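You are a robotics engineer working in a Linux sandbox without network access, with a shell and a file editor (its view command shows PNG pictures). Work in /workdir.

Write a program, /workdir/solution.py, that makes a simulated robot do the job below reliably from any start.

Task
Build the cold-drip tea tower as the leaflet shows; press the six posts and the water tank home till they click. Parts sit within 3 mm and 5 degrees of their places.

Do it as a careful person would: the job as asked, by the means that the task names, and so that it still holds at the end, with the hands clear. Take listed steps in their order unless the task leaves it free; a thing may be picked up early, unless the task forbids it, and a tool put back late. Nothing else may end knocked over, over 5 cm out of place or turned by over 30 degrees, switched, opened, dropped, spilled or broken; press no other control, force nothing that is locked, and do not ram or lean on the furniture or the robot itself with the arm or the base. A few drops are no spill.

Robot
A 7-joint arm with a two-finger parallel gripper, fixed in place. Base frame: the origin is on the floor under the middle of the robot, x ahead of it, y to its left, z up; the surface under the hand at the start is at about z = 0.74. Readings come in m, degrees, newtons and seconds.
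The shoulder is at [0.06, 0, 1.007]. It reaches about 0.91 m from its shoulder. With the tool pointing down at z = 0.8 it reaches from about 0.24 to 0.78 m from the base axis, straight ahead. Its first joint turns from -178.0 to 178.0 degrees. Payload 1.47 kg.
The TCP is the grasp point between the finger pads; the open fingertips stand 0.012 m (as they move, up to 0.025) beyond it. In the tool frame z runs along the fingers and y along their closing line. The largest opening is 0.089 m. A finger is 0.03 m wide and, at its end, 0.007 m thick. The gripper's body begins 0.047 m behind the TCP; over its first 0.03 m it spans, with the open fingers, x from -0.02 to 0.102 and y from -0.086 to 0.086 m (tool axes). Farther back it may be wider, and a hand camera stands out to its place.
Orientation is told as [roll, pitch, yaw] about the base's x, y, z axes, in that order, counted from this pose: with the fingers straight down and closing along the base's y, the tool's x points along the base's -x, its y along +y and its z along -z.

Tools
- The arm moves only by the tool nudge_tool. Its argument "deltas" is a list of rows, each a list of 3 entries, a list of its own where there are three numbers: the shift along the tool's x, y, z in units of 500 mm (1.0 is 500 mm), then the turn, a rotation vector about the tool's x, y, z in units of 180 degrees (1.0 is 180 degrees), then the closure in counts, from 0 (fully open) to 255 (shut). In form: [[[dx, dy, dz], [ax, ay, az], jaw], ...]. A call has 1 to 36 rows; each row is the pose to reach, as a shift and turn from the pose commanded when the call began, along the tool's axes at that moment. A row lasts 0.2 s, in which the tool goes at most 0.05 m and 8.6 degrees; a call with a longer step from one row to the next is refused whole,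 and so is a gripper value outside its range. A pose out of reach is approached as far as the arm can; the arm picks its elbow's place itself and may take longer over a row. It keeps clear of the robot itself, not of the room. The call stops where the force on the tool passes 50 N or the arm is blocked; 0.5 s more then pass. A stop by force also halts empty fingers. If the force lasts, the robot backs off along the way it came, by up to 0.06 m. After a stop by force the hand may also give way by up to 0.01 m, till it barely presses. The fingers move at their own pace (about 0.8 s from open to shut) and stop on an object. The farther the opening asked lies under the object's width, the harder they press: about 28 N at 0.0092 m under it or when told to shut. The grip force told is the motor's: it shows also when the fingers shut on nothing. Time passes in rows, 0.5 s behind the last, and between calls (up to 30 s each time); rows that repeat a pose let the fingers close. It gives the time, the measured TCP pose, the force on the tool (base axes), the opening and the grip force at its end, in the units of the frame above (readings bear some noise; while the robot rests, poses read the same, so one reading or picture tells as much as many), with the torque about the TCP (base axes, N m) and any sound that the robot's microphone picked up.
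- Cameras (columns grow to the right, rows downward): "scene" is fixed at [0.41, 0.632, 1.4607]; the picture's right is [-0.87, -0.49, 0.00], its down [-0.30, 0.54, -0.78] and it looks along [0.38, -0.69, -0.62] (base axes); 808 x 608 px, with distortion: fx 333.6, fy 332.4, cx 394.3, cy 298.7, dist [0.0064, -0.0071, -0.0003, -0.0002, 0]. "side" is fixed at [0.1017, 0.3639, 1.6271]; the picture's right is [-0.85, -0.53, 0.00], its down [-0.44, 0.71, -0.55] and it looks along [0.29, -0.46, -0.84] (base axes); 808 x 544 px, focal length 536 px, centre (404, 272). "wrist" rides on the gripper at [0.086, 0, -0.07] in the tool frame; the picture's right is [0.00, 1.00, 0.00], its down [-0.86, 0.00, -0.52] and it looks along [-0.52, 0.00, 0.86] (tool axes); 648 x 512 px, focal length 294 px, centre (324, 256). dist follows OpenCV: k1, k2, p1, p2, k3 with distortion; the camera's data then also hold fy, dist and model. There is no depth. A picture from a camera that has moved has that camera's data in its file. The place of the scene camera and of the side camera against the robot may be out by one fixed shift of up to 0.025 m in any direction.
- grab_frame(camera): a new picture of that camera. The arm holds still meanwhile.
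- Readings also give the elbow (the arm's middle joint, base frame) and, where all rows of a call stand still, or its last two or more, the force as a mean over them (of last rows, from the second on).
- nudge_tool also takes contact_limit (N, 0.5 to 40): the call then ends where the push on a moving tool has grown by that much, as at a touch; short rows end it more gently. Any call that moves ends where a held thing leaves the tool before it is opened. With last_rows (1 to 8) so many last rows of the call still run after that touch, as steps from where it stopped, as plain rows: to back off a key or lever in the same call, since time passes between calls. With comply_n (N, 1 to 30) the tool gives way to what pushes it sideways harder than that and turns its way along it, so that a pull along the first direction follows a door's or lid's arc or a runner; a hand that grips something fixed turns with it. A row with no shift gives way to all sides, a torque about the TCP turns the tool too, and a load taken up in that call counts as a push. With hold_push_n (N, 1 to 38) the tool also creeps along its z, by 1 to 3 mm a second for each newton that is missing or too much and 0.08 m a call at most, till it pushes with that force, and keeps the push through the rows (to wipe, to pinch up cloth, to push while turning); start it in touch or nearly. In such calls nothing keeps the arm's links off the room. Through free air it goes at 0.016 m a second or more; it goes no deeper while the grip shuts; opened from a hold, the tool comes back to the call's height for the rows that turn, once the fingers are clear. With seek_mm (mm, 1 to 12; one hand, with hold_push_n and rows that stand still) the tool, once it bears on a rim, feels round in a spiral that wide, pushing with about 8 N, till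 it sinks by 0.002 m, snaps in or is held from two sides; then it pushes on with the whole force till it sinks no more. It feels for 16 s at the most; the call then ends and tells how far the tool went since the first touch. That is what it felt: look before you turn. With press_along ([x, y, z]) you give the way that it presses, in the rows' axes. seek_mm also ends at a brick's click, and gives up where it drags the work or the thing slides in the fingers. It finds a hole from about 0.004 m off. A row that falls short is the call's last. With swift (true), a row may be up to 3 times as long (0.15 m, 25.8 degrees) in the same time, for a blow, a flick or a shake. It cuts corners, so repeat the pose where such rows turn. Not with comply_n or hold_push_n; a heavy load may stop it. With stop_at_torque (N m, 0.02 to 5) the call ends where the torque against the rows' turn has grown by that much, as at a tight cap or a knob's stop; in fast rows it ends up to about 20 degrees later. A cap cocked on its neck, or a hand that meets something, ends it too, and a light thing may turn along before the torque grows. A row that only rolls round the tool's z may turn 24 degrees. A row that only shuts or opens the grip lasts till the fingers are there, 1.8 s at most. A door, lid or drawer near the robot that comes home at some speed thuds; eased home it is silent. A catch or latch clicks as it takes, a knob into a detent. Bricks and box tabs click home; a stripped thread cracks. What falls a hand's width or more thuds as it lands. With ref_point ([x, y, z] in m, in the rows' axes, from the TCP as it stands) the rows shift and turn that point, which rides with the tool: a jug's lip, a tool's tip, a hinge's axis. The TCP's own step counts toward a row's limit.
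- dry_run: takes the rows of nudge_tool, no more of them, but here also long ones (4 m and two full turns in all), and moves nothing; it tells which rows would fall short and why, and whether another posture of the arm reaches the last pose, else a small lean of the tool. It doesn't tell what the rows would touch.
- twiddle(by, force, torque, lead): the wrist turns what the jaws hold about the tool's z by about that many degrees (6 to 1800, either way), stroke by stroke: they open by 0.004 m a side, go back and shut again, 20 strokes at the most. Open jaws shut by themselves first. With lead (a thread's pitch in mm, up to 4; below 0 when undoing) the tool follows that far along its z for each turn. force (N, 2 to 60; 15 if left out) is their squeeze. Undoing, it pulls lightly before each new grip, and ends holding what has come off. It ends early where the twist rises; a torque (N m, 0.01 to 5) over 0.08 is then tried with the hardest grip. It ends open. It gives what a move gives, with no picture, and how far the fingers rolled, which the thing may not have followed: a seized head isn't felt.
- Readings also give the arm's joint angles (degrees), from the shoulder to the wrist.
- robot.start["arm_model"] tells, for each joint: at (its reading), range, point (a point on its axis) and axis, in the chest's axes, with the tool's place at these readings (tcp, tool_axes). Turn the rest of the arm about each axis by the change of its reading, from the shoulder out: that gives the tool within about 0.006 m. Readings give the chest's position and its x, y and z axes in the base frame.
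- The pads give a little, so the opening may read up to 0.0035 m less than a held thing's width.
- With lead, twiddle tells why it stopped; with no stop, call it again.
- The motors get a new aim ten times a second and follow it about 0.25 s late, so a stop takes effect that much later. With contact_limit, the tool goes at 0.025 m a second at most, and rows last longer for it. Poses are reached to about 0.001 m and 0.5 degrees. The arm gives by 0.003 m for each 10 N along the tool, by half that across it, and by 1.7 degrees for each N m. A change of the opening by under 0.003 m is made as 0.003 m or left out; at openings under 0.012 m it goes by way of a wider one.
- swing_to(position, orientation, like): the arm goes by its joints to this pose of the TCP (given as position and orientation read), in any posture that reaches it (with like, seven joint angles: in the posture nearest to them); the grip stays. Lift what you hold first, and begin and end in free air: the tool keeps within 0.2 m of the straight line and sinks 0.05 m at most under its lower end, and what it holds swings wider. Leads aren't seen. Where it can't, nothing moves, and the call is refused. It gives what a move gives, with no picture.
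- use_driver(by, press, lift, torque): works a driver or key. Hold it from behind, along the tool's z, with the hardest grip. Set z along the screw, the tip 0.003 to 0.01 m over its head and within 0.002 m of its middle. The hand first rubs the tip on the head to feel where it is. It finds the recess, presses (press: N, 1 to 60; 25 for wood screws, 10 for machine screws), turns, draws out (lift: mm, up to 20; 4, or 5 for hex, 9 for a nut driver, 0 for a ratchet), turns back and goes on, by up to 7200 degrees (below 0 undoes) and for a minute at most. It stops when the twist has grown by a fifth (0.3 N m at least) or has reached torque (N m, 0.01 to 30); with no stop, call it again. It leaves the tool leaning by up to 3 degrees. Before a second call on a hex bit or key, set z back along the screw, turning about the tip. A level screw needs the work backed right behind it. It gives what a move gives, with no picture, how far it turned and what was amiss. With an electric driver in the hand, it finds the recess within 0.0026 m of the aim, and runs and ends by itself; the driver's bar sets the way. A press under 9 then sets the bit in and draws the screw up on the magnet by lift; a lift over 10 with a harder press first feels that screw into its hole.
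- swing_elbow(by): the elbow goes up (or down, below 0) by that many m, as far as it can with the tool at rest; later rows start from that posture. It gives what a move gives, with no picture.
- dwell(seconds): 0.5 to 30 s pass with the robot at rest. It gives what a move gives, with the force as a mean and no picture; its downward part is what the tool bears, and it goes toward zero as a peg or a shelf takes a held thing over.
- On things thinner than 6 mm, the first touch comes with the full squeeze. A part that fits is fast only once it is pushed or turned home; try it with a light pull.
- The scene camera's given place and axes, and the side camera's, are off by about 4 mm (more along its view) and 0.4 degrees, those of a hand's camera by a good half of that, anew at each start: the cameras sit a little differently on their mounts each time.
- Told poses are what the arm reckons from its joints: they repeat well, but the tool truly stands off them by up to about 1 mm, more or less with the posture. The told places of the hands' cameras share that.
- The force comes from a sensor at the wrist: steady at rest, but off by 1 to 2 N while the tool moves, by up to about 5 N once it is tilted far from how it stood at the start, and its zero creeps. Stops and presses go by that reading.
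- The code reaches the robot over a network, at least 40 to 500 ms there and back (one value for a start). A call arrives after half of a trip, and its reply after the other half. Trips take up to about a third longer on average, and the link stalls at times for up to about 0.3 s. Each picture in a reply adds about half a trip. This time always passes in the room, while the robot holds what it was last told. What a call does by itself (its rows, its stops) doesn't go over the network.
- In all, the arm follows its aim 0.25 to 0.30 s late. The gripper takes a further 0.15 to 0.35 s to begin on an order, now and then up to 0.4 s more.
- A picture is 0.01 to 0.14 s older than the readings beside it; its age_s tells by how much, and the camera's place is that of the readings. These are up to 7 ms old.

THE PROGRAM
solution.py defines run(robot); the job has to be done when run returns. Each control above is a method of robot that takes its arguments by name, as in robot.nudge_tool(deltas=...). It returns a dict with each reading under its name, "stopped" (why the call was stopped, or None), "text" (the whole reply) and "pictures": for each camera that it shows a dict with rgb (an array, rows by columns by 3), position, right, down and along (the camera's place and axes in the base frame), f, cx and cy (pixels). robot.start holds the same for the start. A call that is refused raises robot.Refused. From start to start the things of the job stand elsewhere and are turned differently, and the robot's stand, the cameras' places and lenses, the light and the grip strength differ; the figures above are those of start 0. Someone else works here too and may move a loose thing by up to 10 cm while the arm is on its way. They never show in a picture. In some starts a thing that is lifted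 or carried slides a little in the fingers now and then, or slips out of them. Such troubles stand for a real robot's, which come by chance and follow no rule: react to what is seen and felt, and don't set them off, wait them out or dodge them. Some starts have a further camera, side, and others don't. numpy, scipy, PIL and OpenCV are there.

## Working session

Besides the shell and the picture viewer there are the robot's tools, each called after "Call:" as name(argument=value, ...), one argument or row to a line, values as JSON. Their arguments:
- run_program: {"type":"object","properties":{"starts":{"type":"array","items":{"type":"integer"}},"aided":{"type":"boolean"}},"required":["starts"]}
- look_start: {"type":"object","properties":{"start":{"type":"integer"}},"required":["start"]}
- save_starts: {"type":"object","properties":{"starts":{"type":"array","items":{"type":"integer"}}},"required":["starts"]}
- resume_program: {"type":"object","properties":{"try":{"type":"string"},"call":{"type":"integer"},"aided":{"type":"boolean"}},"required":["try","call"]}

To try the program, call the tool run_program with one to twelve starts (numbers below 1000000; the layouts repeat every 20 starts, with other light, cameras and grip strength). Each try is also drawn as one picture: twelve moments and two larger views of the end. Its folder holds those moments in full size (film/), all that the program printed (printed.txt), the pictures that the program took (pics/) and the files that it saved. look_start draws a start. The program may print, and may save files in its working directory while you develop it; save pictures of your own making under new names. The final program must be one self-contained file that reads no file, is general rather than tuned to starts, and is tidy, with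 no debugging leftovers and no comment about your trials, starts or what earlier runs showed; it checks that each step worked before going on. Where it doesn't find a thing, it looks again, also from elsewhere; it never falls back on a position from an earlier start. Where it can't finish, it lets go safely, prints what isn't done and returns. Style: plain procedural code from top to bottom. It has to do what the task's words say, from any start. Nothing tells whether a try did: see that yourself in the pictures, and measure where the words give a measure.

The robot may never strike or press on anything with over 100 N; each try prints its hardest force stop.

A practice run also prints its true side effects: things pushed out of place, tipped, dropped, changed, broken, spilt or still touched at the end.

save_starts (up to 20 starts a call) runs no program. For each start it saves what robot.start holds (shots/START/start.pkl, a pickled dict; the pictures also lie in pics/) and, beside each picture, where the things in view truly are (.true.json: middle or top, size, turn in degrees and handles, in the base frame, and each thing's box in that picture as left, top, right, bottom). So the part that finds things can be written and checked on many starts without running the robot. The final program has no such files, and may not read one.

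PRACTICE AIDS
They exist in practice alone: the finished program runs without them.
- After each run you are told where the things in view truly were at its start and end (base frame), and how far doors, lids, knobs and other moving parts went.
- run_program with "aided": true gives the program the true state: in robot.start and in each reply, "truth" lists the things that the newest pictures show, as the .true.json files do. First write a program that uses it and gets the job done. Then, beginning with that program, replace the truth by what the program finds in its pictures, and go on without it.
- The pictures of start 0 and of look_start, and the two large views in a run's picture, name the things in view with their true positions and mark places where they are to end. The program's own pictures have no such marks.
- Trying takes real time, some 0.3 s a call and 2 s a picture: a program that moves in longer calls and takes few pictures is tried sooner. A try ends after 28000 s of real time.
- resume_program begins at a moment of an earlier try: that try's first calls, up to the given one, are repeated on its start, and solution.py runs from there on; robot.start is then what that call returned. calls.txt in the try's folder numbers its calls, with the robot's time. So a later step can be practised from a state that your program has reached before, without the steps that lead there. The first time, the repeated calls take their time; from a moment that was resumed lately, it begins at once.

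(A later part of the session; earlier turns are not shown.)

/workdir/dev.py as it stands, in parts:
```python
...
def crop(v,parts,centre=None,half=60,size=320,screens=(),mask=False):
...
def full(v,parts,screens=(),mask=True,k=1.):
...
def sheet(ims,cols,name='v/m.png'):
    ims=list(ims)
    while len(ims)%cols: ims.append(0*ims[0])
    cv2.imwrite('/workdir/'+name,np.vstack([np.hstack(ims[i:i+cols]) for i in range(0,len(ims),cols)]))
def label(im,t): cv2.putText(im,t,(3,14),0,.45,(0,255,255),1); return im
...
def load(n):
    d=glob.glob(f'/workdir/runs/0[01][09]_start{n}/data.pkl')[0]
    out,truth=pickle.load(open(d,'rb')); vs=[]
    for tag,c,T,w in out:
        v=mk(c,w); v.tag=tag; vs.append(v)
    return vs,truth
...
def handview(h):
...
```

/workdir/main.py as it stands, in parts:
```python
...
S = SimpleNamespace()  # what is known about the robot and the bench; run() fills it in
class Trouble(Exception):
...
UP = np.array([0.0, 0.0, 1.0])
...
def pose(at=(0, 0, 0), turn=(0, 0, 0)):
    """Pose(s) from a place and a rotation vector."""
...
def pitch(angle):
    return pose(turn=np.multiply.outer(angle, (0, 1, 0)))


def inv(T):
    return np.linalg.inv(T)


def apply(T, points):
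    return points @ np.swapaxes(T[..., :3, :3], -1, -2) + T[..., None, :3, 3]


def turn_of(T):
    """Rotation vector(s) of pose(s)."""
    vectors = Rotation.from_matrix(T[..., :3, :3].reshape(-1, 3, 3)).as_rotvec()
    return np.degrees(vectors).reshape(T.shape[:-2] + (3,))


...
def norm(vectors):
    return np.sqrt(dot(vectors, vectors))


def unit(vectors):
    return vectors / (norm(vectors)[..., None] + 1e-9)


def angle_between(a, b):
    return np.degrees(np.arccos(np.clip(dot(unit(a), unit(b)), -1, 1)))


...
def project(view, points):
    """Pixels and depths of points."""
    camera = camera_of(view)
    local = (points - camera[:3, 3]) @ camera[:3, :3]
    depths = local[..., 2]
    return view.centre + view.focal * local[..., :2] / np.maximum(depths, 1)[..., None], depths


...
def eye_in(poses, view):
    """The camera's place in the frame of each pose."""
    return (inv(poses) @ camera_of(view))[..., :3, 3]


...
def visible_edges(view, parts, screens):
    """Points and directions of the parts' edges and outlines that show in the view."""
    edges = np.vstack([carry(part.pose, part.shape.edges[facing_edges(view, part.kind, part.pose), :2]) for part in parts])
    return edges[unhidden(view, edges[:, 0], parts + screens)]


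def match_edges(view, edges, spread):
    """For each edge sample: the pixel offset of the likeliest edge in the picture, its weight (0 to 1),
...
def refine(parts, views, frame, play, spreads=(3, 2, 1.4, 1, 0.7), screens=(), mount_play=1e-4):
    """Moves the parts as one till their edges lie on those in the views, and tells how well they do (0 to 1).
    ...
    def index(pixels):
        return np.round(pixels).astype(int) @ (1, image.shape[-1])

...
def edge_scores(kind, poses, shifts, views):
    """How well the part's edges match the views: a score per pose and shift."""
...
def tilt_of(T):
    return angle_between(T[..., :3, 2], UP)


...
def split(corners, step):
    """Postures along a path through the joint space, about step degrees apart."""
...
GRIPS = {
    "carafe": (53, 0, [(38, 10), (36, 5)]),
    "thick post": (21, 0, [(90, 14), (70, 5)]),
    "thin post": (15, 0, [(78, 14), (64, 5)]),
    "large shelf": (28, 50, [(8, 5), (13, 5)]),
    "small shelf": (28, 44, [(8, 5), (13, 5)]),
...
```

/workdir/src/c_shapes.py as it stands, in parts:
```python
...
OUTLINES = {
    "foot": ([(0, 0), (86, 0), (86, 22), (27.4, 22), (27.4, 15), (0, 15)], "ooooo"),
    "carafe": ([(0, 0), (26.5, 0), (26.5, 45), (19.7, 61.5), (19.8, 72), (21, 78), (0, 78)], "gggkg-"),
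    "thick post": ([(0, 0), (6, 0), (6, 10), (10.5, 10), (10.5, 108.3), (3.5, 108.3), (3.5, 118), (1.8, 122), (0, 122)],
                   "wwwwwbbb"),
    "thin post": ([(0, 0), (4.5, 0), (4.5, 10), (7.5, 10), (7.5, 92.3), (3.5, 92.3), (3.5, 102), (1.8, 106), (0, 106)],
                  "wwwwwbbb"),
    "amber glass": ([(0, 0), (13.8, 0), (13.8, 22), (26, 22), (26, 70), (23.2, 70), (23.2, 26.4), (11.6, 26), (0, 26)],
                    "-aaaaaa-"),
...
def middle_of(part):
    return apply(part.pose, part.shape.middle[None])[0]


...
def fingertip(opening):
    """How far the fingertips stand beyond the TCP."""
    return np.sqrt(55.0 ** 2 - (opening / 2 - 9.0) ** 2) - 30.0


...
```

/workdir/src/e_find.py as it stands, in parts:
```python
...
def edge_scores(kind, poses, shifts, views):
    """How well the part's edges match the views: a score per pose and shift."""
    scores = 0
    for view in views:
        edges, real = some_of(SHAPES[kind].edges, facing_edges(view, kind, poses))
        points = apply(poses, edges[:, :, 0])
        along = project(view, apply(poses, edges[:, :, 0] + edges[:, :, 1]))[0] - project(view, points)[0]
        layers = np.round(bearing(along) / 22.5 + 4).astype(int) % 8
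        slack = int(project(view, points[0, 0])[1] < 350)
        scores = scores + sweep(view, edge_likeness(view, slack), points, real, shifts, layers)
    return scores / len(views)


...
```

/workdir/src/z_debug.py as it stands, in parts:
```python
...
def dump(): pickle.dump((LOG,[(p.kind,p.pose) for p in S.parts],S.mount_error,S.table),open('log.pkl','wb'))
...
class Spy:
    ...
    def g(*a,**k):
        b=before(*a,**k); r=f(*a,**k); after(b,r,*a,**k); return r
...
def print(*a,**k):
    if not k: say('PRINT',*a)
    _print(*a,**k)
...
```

View /workdir/v/m.png

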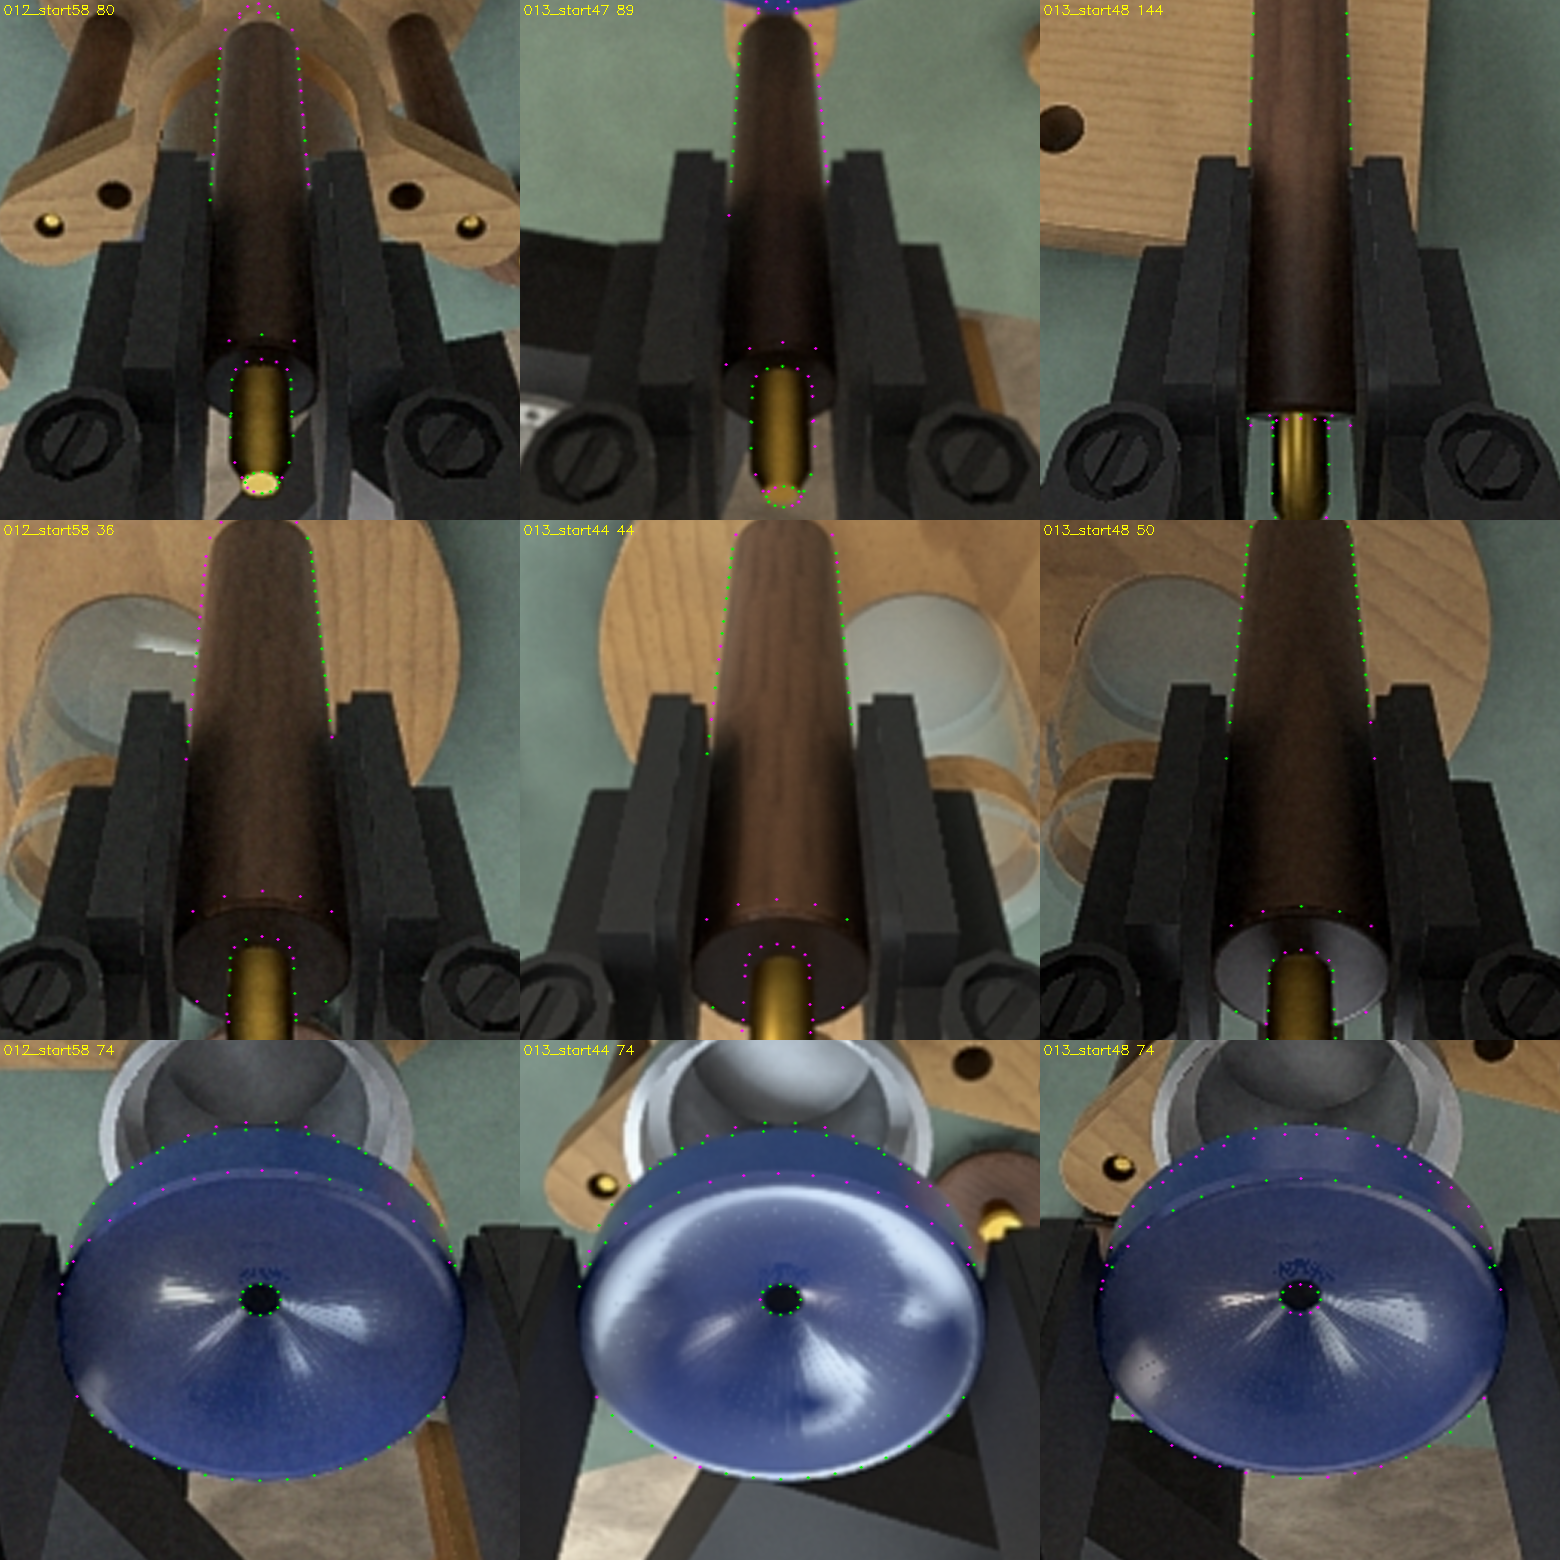

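```bash
cd /workdir; export OMP_NUM_THREADS=1 OPENBLAS_NUM_THREADS=1; cat > a4.py <<'E'
from dev import *
H=pickle.load(open('hand.pkl','rb'))
ims=[]
def rect(v,p,z0,z1,r=12,k=20):
    # rectified section through the axis, facing the camera
    eye=eye_in(p.pose,v); side=unit(np.cross(UP,eye*[1,1,0]))
    zz,rr=np.meshgrid(np.arange(z1,z0,-1/k),np.arange(-r,r,1/k),indexing='ij')
    P=apply(p.pose,(rr[...,None]*side+zz[...,None]*UP).reshape(-1,3))
    uv=project(v,P)[0].reshape(*zz.shape,2)
    im=cv2.remap(v.rgb[...,::-1].copy(),np.float32(uv),None,cv2.INTER_CUBIC)
    im=np.uint8(255*(im/255.)**.7)
    pts=np.array(OUTLINES[p.kind][0],float)
    for s in (1,-1): cv2.polylines(im,[np.int32(np.c_[(s*pts[:,0]+r)*k,(z1-pts[:,1])*k])],False,(0,255,255),1)
    return im
hs=[h for h in H if h['kind']=='thin post' and h['run'].endswith('48') and h['n']>100 and h['k']==0]
for h in hs[:6:2]:
    v,p=handview(h); refine([p],[v],p.pose@pose(50*UP),(2,1,2,1,2,.01)); print(angle_between(eye_in(p.pose,v)-100*UP,UP),angle_between(eye_in(p.pose,v),UP))
    ims+=[rect(v,p,-4,20),rect(v,p,86,110)]
sheet(ims[::2]+ims[1::2],3)
E
python a4.py
```

```text
38.61766105934403 19.816203961535805
89.29665652746324 49.5957272437989
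89.4052099894384 50.10018743828473
```

View /workdir/v/m.png

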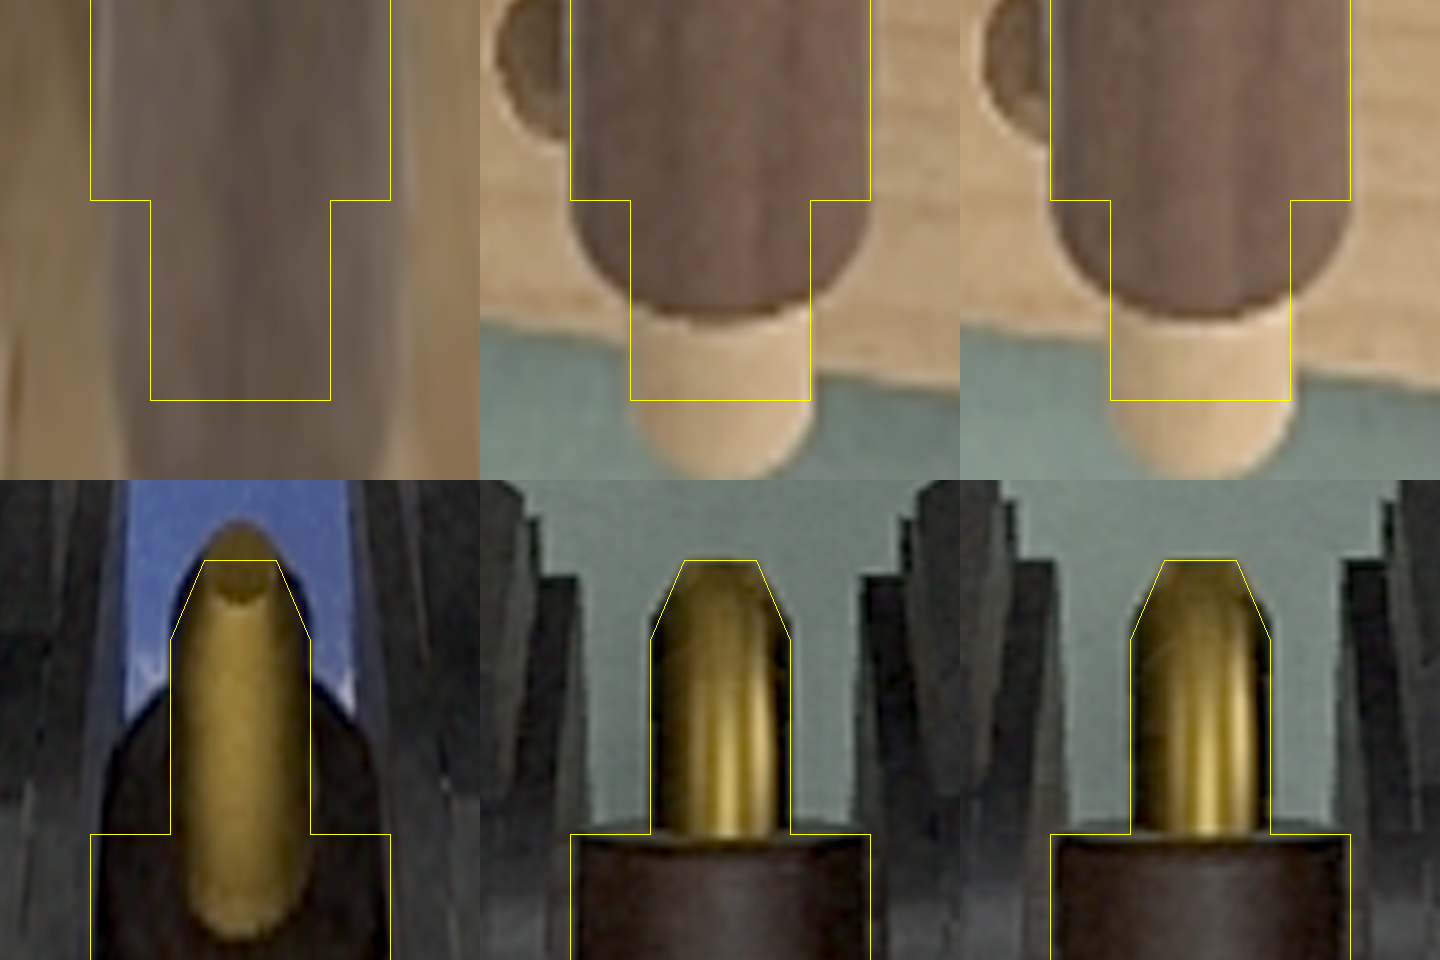

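```bash
cd /workdir; export OMP_NUM_THREADS=1 OPENBLAS_NUM_THREADS=1; python - <<'E'
p='src/c_shapes.py'; s=open(p).read()
a=s.index('    "thick post": ([(0, 0)'); b=s.index('    "amber glass": ([')
s=s[:a]+'''    "thick post": ([(0, 0), (5.2, 0), (6, 3), (6, 10.2), (10.2, 10.2), (10.5, 13), (10.5, 105), (10.2, 108.2),
                    (3.5, 108.3), (3.5, 118.3), (1.8, 122), (0, 122)], "ooowwwwwbbb"),
    "thin post": ([(0, 0), (3.7, 0), (4.5, 3), (4.5, 10.2), (7.2, 10.2), (7.5, 13), (7.5, 89), (7.2, 92.2),
                   (3.5, 92.3), (3.5, 102.3), (1.8, 106), (0, 106)], "ooowwwwwbbb"),
'''+s[b:]
open(p,'w').write(s)
E
cat > a4.py <<'E'
from dev import *
H=pickle.load(open('hand.pkl','rb'))
R={}
for h in H:
    if h['run'].endswith('48') and h['n']>80: continue
    v,p=handview(h); T0=p.pose; pads=v.tool@pose((fingertip(S.width)-8)*UP)
    f0=refine([p],[v],pads,np.full(6,1e-3),(1.4,))
    f1=refine([p],[v],pads,(1,1,1,1,2,1),(4,3,2,1.4))
    d=inv(v.tool)@p.pose; g=h['grip']
    R.setdefault(p.kind,[]).append(np.r_[f0,f1,d[:3,3]-g[:3,3],turn_of(d@inv(g))])
for k,r in R.items():
    r=np.array(r); print('%12s %2d'%(k,len(r)),np.median(r,0),'sd',r.std(0),'min',r[:,:2].min(0))
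E
python a4.py
```

```text
      carafe 14 [ 0.6   0.7  -0.71  0.19  0.61  0.   -0.27  0.01] sd [0.07 0.05 0.81 0.22 0.31 0.29 0.5  0.05] min [0.43 0.62]
  thick post 42 [ 0.67  0.85 -0.18  0.16  1.3   0.03  0.61 -0.01] sd [0.06 0.03 0.82 0.36 0.49 0.23 0.37 0.05] min [0.52 0.78]
 large shelf 14 [ 0.67  0.88 -0.21  0.02  0.13 -0.08 -0.02 -0.08] sd [0.12 0.03 0.46 0.21 0.38 0.2  0.15 0.12] min [0.49 0.83]
 amber glass 14 [ 0.6   0.71 -0.85  0.04  0.4  -0.03 -0.29  0.03] sd [0.08 0.04 1.05 0.27 0.41 0.36 0.69 0.06] min [0.42 0.64]
     infuser 14 [ 0.7   0.79 -0.5   0.04  0.57 -0.02 -0.51  0.  ] sd [0.05 0.06 0.64 0.27 0.3  0.18 0.34 0.12] min [0.61 0.72]
        dish 14 [ 0.71  0.71  0.43  0.07 -0.42 -0.51  1.07 -0.01] sd [0.06 0.04 0.57 0.31 0.48 0.66 1.42 0.02] min [0.6  0.66]
   thin post 37 [ 0.63  0.78 -1.07  0.06  0.81  0.12 -0.57  0.  ] sd [0.09 0.07 0.88 0.57 0.47 0.3  0.62 0.02] min [0.37 0.52]
 small shelf 10 [ 0.65  0.91 -0.49  0.01  0.23  0.07  0.04 -0.14] sd [0.21 0.05 0.57 0.31 0.49 0.13 0.12 0.04] min [0.34 0.81]
      nozzle 10 [ 0.7   0.77  0.35  0.12  0.54 -0.1   0.3  -0.1 ] sd [0.15 0.04 0.73 0.2  0.32 0.38 0.68 0.37] min [0.34 0.74]
        tank 19 [ 0.36  0.48 -0.17  0.21 -0.01 -0.12 -0.54  0.12] sd [0.12 0.13 0.72 0.53 1.27 0.25 0.86 0.29] min [0.21 0.27]
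         lid  8 [ 0.66  0.79  0.57  0.1  -0.76 -0.05  0.73  0.  ] sd [0.14 0.1  1.45 0.21 0.85 0.38 1.61 0.1 ] min [0.41 0.5 ]
```

```bash
cd /workdir; export OMP_NUM_THREADS=1 OPENBLAS_NUM_THREADS=1; cat > a4.py <<'E'
from dev import *
H=pickle.load(open('hand.pkl','rb'))
def support(part,views,screens=()):
    return sum((match_edges(v,e,1.2)[1]-0.25).sum() for v in views for e in [visible_edges(v,[part],list(screens))] if len(e))
def cg(view):
    part, pads = S.held, view.tool @ pose((fingertip(S.width) - 8) * UP)
    T0=view.tool@S.grip
    part.pose=T0
    refine([part],[view],pads,(.1,.1,.1,.02,.1,.02),(2,1.4))
    res=[(support(part,[view]),part.pose)]
    slides = np.mgrid[-16:17:2, :1, -16:21:2].reshape(3, -1).T
    guesses = (pads @ pose(slides)[:, None] @ pitch(np.arange(-24.0, 25, 4)) @ inv(pads) @ T0).reshape(-1, 4, 4)
    cost=((norm(slides)[:,None]/40)**2+(np.arange(-24.0, 25, 4)/40)**2).ravel()
    sc=edge_scores(part.kind, guesses, np.zeros((1, 3)), [view])[:, 0]*(1-.3*cost)
    for g in [T0]+list(guesses[np.argsort(-sc)[:8]]):
        part.pose=g
        refine([part],[view],pads,(1,.3,1,.1,1.5,.1),(4,3,2,1.4))
        res.append((support(part,[view]),part.pose))
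    return res
rng=np.random.default_rng(int(sys.argv[1])); out=[]
for i,h in enumerate(H):
    if i%2!=int(sys.argv[1]): continue
    if h['run'].endswith('48') and h['n']>80 or (h['run'].endswith('44') and h['n'] in (111,112)): continue
    v,p=handview(h); T0=p.pose; pads=v.tool@pose((fingertip(S.width)-8)*UP)
    for mag,rot in ((0,0),(3,0),(12,0),(2,8)):
        a=rng.uniform(0,6.28)
        S.grip=inv(v.tool)@pads@pose((mag*np.cos(a),0,mag*np.sin(a)),(0,rot*rng.choice([-1,1]),0))@inv(pads)@T0
        t=time.time(); res=cg(v)
        out.append((i,p.kind,mag,rot,[(s,inv(T0)@T) for s,T in res],time.time()-t))
pickle.dump(out,open('cg%s.pkl'%sys.argv[1],'wb'))
E
python a4.py 0 & python a4.py 1; wait; cat > a5.py <<'E'
from dev import *
out=pickle.load(open('cg0.pkl','rb'))+pickle.load(open('cg1.pkl','rb'))
print('time',np.mean([o[5] for o in out]))
for mag in (0,3,12,2):
  print('slide',mag)
  for kind in GRIPS:
    rs=[o for o in out if o[1]==kind and o[2]==mag]
    ratio=np.array([o[4][0][0]/max(r[0] for r in o[4][1:]) for o in rs])
    best=np.array([max(o[4][1:],key=lambda r:r[0])[1] for o in rs])
    lat=norm(best[:,:2,3]); ax=np.abs(best[:,2,3])
    print('%12s ratio'%kind,np.percentile(ratio,[0,10,50,90,100]),'lat',np.percentile(lat,[50,90,100]).round(1),'ax',np.percentile(ax,[50,90,100]).round(1),'tilt',np.percentile(tilt_of(best),[50,90,100]).round(1))
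E
python a5.py
```

```text
time 0.14953357810826645
slide 0
      carafe ratio [0.55 0.57 0.85 0.91 0.93] lat [0.9 2.1 2.5] ax [0.6 0.7 0.7] tilt [0.3 0.6 0.7]
  thick post ratio [0.44 0.56 0.72 0.8  0.92] lat [0.7 2.  3.3] ax [2.6 4.  5.4] tilt [1.4 3.  3.6]
   thin post ratio [0.27 0.46 0.72 0.84 0.89] lat [ 3.2  5.  25.6] ax [ 5.3  9.2 16.6] tilt [ 2.9  6.8 16.2]
 large shelf ratio [0.79 0.8  0.93 0.99 0.99] lat [0.4 1.3 1.3] ax [0.2 1.  1.4] tilt [0.1 0.2 0.2]
 small shelf ratio [0.4  0.41 0.85 0.95 0.96] lat [0.6 1.4 1.4] ax [0.4 0.9 0.9] tilt [0.1 0.3 0.3]
 amber glass ratio [0.31 0.43 0.82 0.96 0.97] lat [0.9 1.6 1.8] ax [0.6 1.2 1.7] tilt [0.4 1.9 2.1]
     infuser ratio [0.87 0.88 0.95 0.96 0.96] lat [0.6 1.7 2.2] ax [0.7 1.  1.2] tilt [0.5 0.8 1. ]
        dish ratio [0.75 0.77 0.95 1.16 1.2 ] lat [0.8 3.4 4.3] ax [0.7 4.1 4.7] tilt [2.2 3.3 3.8]
      nozzle ratio [0.37 0.41 0.86 0.92 0.94] lat [0.9 1.8 1.8] ax [0.9 1.6 1.6] tilt [0.9 2.6 2.7]
        tank ratio [0.22 0.26 0.49 0.82 0.97] lat [0.9 3.3 4. ] ax [ 0.8  1.6 11.2] tilt [0.7 4.  9.6]
         lid ratio [0.29 0.31 0.82 0.94 0.94] lat [0.9 1.4 1.7] ax [0.8 3.3 3.7] tilt [0.8 1.3 1.4]
slide 3
      carafe ratio [-0.19  0.07  0.29  0.52  0.71] lat [0.9 2.2 2.8] ax [0.6 0.7 0.8] tilt [0.3 0.6 0.7]
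  thick post ratio [0.14 0.28 0.45 0.63 0.95] lat [0.8 2.1 3.2] ax [2.8 4.4 4.8] tilt [1.5 2.9 3.6]
   thin post ratio [0.09 0.23 0.37 0.59 0.71] lat [ 3.   6.8 26.3] ax [ 5.1  8.1 11.3] tilt [ 3.1  5.  15.9]
 large shelf ratio [-0.18 -0.12  0.04  0.59  0.67] lat [0.5 1.3 1.7] ax [0.2 1.2 1.5] tilt [0.2 0.2 0.4]
 small shelf ratio [-0.06 -0.03  0.07  0.53  0.64] lat [1.  2.1 7.6] ax [0.7 1.4 3.4] tilt [0.4 0.8 2.5]
 amber glass ratio [-0.22 -0.09  0.15  0.54  0.77] lat [0.9 1.8 2. ] ax [0.5 1.2 1.6] tilt [0.5 1.9 2.1]
     infuser ratio [0.09 0.16 0.28 0.51 0.57] lat [0.7 2.3 7.3] ax [1.  1.2 9.6] tilt [ 0.6  1.3 10.2]
        dish ratio [-0.12  0.    0.21  0.76  0.9 ] lat [1.2 3.9 4.2] ax [1.2 4.  4.4] tilt [2.6 4.  6. ]
      nozzle ratio [-0.14 -0.11  0.    0.17  0.58] lat [ 1.   3.5 18.4] ax [0.9 2.7 9.1] tilt [ 0.5  3.4 10.3]
        tank ratio [-2.23 -1.09  0.    0.4   0.43] lat [0.9 3.2 4. ] ax [ 1.   5.7 12.1] tilt [0.8 4.9 9.4]
         lid ratio [0.03 0.14 0.24 0.87 0.89] lat [1.1 1.4 1.4] ax [1.  3.2 3.5] tilt [0.8 1.3 1.6]
slide 12
      carafe ratio [-0.26 -0.13 -0.05  0.18  0.22] lat [0.9 2.1 2.6] ax [0.6 0.7 0.8] tilt [0.3 0.6 0.7]
  thick post ratio [-0.17 -0.12  0.13  0.35  0.6 ] lat [1.1 2.1 3.2] ax [2.8 4.5 6. ] tilt [1.7 2.9 3.6]
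   thin post ratio [-0.19 -0.    0.16  0.42  0.6 ] lat [ 3.3  8.8 24.8] ax [ 6.3 11.  29.5] tilt [ 3.4  7.7 16.6]
 large shelf ratio [-0.29 -0.26 -0.12  0.02  0.02] lat [0.5 1.3 1.7] ax [0.1 1.2 2. ] tilt [0.2 0.3 0.6]
 small shelf ratio [-0.28 -0.24 -0.08 -0.01  0.15] lat [ 6.  19.9 22.8] ax [ 2.8 11.5 29.1] tilt [ 2.   6.  15.1]
 amber glass ratio [-0.29 -0.24 -0.12  0.04  0.49] lat [0.7 1.4 1.6] ax [0.4 1.3 1.7] tilt [0.6 3.2 3.5]
     infuser ratio [-0.05  0.04  0.18  0.32  0.66] lat [0.6 2.3 7.3] ax [ 0.9 11.  11.8] tilt [ 0.5  7.1 10.2]
        dish ratio [-0.23 -0.2   0.07  0.34  0.44] lat [ 1.   6.4 14.1] ax [ 1.3  8.1 10.5] tilt [2.1 4.7 7.3]
      nozzle ratio [-0.37 -0.32  0.13  0.31  0.49] lat [ 1.9 16.5 17.9] ax [ 2.   9.6 10.3] tilt [ 2.6  9.3 10.6]
        tank ratio [-3.23 -1.16 -0.41  0.16  0.35] lat [0.9 3.4 4.9] ax [ 0.9  4.6 11.1] tilt [0.9 4.4 9.6]
         lid ratio [-0.29 -0.15 -0.01  0.09  0.13] lat [1.6 4.2 6.7] ax [ 1.4  6.3 13.3] tilt [1.4 7.2 9.4]
slide 2
      carafe ratio [-0.17 -0.05  0.13  0.2   0.3 ] lat [0.9 2.1 2.6] ax [0.6 0.7 0.8] tilt [0.3 0.6 0.7]
  thick post ratio [0.04 0.11 0.29 0.47 0.7 ] lat [0.8 2.  3.3] ax [3.  4.7 5.7] tilt [1.4 2.9 3.9]
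   thin post ratio [-0.2   0.15  0.27  0.57  0.88] lat [ 3.4  6.9 25.6] ax [ 6.2  9.7 12.8] tilt [ 3.6  6.6 16.3]
 large shelf ratio [-0.1  -0.07  0.04  0.2   0.23] lat [0.5 1.6 1.9] ax [0.2 1.2 1.5] tilt [0.1 0.3 0.5]
 small shelf ratio [-0.16 -0.02  0.21  0.38  0.42] lat [ 6.9 12.4 13.8] ax [3.7 8.  8.8] tilt [2.4 4.4 4.9]
 amber glass ratio [-0.07 -0.02  0.23  0.36  0.41] lat [0.8 1.6 1.8] ax [0.6 1.4 1.6] tilt [0.6 1.8 2.7]
     infuser ratio [0.15 0.17 0.36 0.57 0.62] lat [ 1.6  6.2 10.2] ax [0.9 1.8 9.3] tilt [ 1.2  8.5 13. ]
        dish ratio [0.06 0.15 0.34 0.47 0.56] lat [1.6 4.1 8.4] ax [1.5 3.9 5.5] tilt [3.3 5.8 6.8]
      nozzle ratio [0.08 0.16 0.31 0.41 0.52] lat [ 1.2  3.5 18.1] ax [0.7 2.5 9.7] tilt [1.1 4.1 9.1]
        tank ratio [-5.93 -0.78 -0.27  0.26  0.43] lat [1.  3.7 7.4] ax [0.9 1.6 9.5] tilt [ 0.7  4.  10. ]
         lid ratio [0.03 0.08 0.4  0.59 0.63] lat [1.3 2.2 2.2] ax [1.3 3.2 3.6] tilt [1.3 5.7 6.2]
```

```bash
cd /workdir; export OMP_NUM_THREADS=1 OPENBLAS_NUM_THREADS=1; python - <<'E'
p='src/e_find.py'; s=open(p).read()
s=s.replace("slack = int(project(view, points[0, 0])[1] < 350)","slack = int(min(350 / project(view, points[0].mean(0))[1], 2))")
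open(p,'w').write(s)
E
cat > a4.py <<'E'
from dev import *
H=pickle.load(open('hand.pkl','rb'))
def cg(view):
    part, pads = S.held, view.tool @ pose((fingertip(S.width) - 8) * UP)
    T0=view.tool@S.grip
    part.pose=T0
    n0=len(visible_edges(view,[part],[]))
    res=[]
    slides = np.mgrid[-16:17:2, :1, -16:21:2].reshape(3, -1).T
    tl=np.arange(-24.0, 25, 3)
    guesses = (pads @ pose(slides)[:, None] @ pitch(tl) @ inv(pads) @ T0).reshape(-1, 4, 4)
    cost=((norm(slides)[:,None]/40)**2+(tl/30)**2).ravel()
    sc=edge_scores(part.kind, guesses, np.zeros((1, 3)), [view])[:, 0]*(1-.3*cost)
    sc=sc.reshape(17,19,-1); sc=(sc*(sc==ndimage.maximum_filter(sc,3))).ravel()
    for g in [T0]+list(guesses[np.argsort(-sc)[:10]]):
        part.pose=g
        f=refine([part],[view],pads,(1,.3,1,.1,1,.1),(4,3,2,1.4,1))
        res.append((f,len(visible_edges(view,[part],[]))/n0,part.pose,inv(pads)@part.pose@inv(T0)@pads))
    return res
rng=np.random.default_rng(int(sys.argv[1])); out=[]
for i,h in enumerate(H):
    if i%2!=int(sys.argv[1]): continue
    if h['run'].endswith('48') and h['n']>80 or (h['run'].endswith('44') and h['n'] in (111,112)): continue
    v,p=handview(h); T0=p.pose; pads=v.tool@pose((fingertip(S.width)-8)*UP)
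    for mag,rot in ((0,0),(4,0),(12,0),(2,8)):
        a=rng.uniform(0,6.28)
        S.grip=inv(v.tool)@pads@pose((mag*np.cos(a),0,mag*np.sin(a)),(0,rot*rng.choice([-1,1]),0))@inv(pads)@T0
        t=time.time(); res=cg(v)
        out.append((i,p.kind,mag,rot,[(f,n,inv(T0)@T,d) for f,n,T,d in res],time.time()-t))
pickle.dump(out,open('cg%s.pkl'%sys.argv[1],'wb'))
E
python a4.py 0 & python a4.py 1; wait; cat > a5.py <<'E'
from dev import *
out=pickle.load(open('cg0.pkl','rb'))+pickle.load(open('cg1.pkl','rb'))
print('time',np.mean([o[5] for o in out]))
def val(r): return r[0]*min(1,r[1]/.85)**.5-0.004*norm(r[3][:3,3])-0.005*norm(turn_of(r[3]))
for mag in (0,4,12,2):
  print('slide',mag)
  for kind in GRIPS:
    rs=[o for o in out if o[1]==kind and o[2]==mag]
    best=np.array([max(o[4],key=val)[2] for o in rs])
    lat=norm(best[:,:2,3]); ax=np.abs(best[:,2,3])
    print('%12s'%kind,'lat',np.percentile(lat,[50,90,100]).round(1),'ax',np.percentile(ax,[50,90,100]).round(1),'tilt',np.percentile(tilt_of(best),[50,90,100]).round(1),[o[0] for o,l,a in zip(rs,lat,ax) if l>4 or a>5])
E
python a5.py
```

```text
time 0.20258353727380024
slide 0
      carafe lat [0.9 2.1 2.8] ax [0.5 0.7 0.7] tilt [0.3 0.7 0.7] []
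  thick post lat [0.8 2.  2.2] ax [1.6 2.9 4. ] tilt [0.8 1.5 2.1] []
   thin post lat [ 1.2  2.5 11.1] ax [1.  4.4 6.4] tilt [0.7 2.9 5.8] [50, 21, 49, 81, 111]
 large shelf lat [0.3 1.  1.7] ax [0.1 1.1 1.3] tilt [0.2 0.2 0.3] []
 small shelf lat [0.7 1.6 1.6] ax [0.3 0.9 0.9] tilt [0.1 0.2 0.2] []
 amber glass lat [1.1 1.5 1.6] ax [0.4 1.3 1.5] tilt [0.4 0.7 0.9] []
     infuser lat [0.5 1.6 1.8] ax [0.4 1.  1.1] tilt [0.3 0.7 0.9] []
        dish lat [0.4 0.8 2.2] ax [0.3 1.1 1.3] tilt [1.2 1.8 2.1] []
      nozzle lat [0.7 1.3 2.8] ax [0.8 1.3 1.4] tilt [0.8 2.6 2.6] []
        tank lat [0.9 2.2 3.8] ax [0.8 1.5 2.4] tilt [0.5 2.2 3.7] []
         lid lat [0.7 1.1 1.3] ax [0.7 4.1 4.1] tilt [0.7 0.7 0.8] []
slide 4
      carafe lat [0.9 2.3 3.2] ax [0.7 0.8 0.8] tilt [0.3 0.6 0.7] []
  thick post lat [0.7 1.8 2.6] ax [2.4 3.3 4.8] tilt [1.1 2.2 4.3] []
   thin post lat [ 1.6  5.  11.3] ax [2.8 5.1 6.9] tilt [1.  2.7 5.7] [50, 80, 111, 113, 175, 207, 211]
 large shelf lat [0.6 1.5 1.8] ax [0.4 1.2 1.4] tilt [0.2 0.4 0.8] []
 small shelf lat [1.5 3.5 8.9] ax [0.9 2.4 4.2] tilt [0.4 1.2 2.9] [114]
 amber glass lat [1.  1.7 8.3] ax [0.7 1.8 4.2] tilt [0.7 2.1 2.8] [201]
     infuser lat [0.7 2.  7.5] ax [0.8 1.2 9.2] tilt [ 0.6  1.  10.6] [168]
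        dish lat [1.1 2.3 4.3] ax [0.8 1.6 2.5] tilt [1.5 3.4 5. ] [137]
      nozzle lat [1.4 2.8 3.3] ax [1.2 2.2 2.3] tilt [1.9 2.7 4.5] []
        tank lat [0.9 3.6 4. ] ax [0.9 1.7 2.3] tilt [0.5 2.3 3.9] [57]
         lid lat [1.1 2.2 4.2] ax [1.4 3.2 3.6] tilt [0.7 5.5 6.9] [90]
slide 12
      carafe lat [0.9 2.7 2.9] ax [0.6 0.7 0.9] tilt [0.3 0.7 1.3] []
  thick post lat [1.  2.2 5.3] ax [2.7 4.5 5.6] tilt [1.4 2.6 4.2] [33, 65, 67]
   thin post lat [ 2.9 10.8 22.4] ax [ 4.3  8.6 23. ] tilt [ 2.3  5.9 15.6] [16, 20, 50, 76, 80, 108, 172, 174, 176, 206, 208, 210, 47, 51, 81, 109, 111, 113, 175, 177, 207, 209]
 large shelf lat [0.8 3.7 9.7] ax [0.5 2.4 6. ] tilt [0.2 1.1 3.7] [9, 69]
 small shelf lat [ 4.5 11.3 11.3] ax [1.3 4.9 7.3] tilt [0.5 3.  3.3] [52, 114, 178, 83, 179]
 amber glass lat [0.8 1.7 3.4] ax [0.8 1.8 4.1] tilt [1.7 2.9 3.1] []
     infuser lat [0.7 2.8 2.9] ax [ 0.9  3.1 11.5] tilt [0.3 1.7 2.5] [168]
        dish lat [1.1 4.2 4.6] ax [0.9 3.1 4.1] tilt [2.5 4.7 5.2] [107, 137]
      nozzle lat [ 1.   6.8 19.6] ax [ 2.1  7.8 11.1] tilt [1.6 4.8 9.3] [84, 85]
        tank lat [1.3 4.6 7.1] ax [ 1.1  9.5 11.9] tilt [0.7 4.4 6.5] [26, 88, 118, 186, 27]
         lid lat [1.3 2.  2.2] ax [0.9 4.1 4.2] tilt [1.  4.7 4.9] []
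slide 2
      carafe lat [1.  1.3 3. ] ax [0.6 0.7 0.8] tilt [0.3 0.7 1.4] []
  thick post lat [0.9 2.2 9.8] ax [2.7 4.3 7.4] tilt [1.5 3.1 6.9] [36, 66, 158, 125]
   thin post lat [ 2.  11.9 20.7] ax [2.6 6.4 8.8] tilt [ 1.7  7.5 16.1] [20, 50, 76, 108, 110, 172, 17, 19, 21, 51, 81, 111, 175, 177]
 large shelf lat [0.7 2.4 2.4] ax [0.5 1.6 1.7] tilt [0.3 0.8 1. ] []
 small shelf lat [5.  8.9 9.4] ax [4.6 6.6 6.9] tilt [2.7 8.8 9.3] [52, 82, 178, 53, 83, 115, 179]
 amber glass lat [1.3 2.6 3.3] ax [0.4 1.4 1.7] tilt [0.7 3.2 3.8] []
     infuser lat [ 1.6  8.6 10.4] ax [1.  6.7 9.2] tilt [ 0.9 10.6 14.5] [202, 135, 167]
        dish lat [0.8 1.9 2.1] ax [0.9 1.4 2.2] tilt [1.7 2.7 6.5] []
      nozzle lat [ 0.8  4.3 16.5] ax [0.7 3.2 6.5] tilt [ 1.   6.5 10.7] [84]
        tank lat [1.3 4.  7.6] ax [ 0.9  5.2 11.9] tilt [1.  6.8 9.9] [26, 88, 188]
         lid lat [0.9 1.7 2.2] ax [1.4 4.1 4.3] tilt [1.  5.5 5.6] []
```

```bash
cd /workdir; export OMP_NUM_THREADS=1 OPENBLAS_NUM_THREADS=1; cat > a6.py <<'E'
from dev import *
H=pickle.load(open('hand.pkl','rb'))
out=pickle.load(open('cg0.pkl','rb'))+pickle.load(open('cg1.pkl','rb'))
def val(r): return r[0]*min(1,r[1]/.85)**.5-0.004*norm(r[3][:3,3])-0.005*norm(turn_of(r[3]))
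ims=[]
for a in sys.argv[1:]:
    i,mag=map(int,a.split(':'))
    v,p=handview(H[i]); o=[o for o in out if o[0]==i and o[2]==mag][0]; T0=p.pose; c=middle_of(p)
    f=refine([p],[v],p.pose,np.full(6,.3),(2,1.4,1))
    ims.append(label(crop(v,[p],c,55,400),a+' %.2f'%f)); b=max(o[4],key=val); p.pose=T0@b[2]; ims.append(label(crop(v,[p],c,55,400),'%.2f %.2f'%b[:2]))
sheet(ims,4)
E
python a6.py 52:12 178:12 50:0 21:0 84:12 26:12
```

```text
(no output)
```

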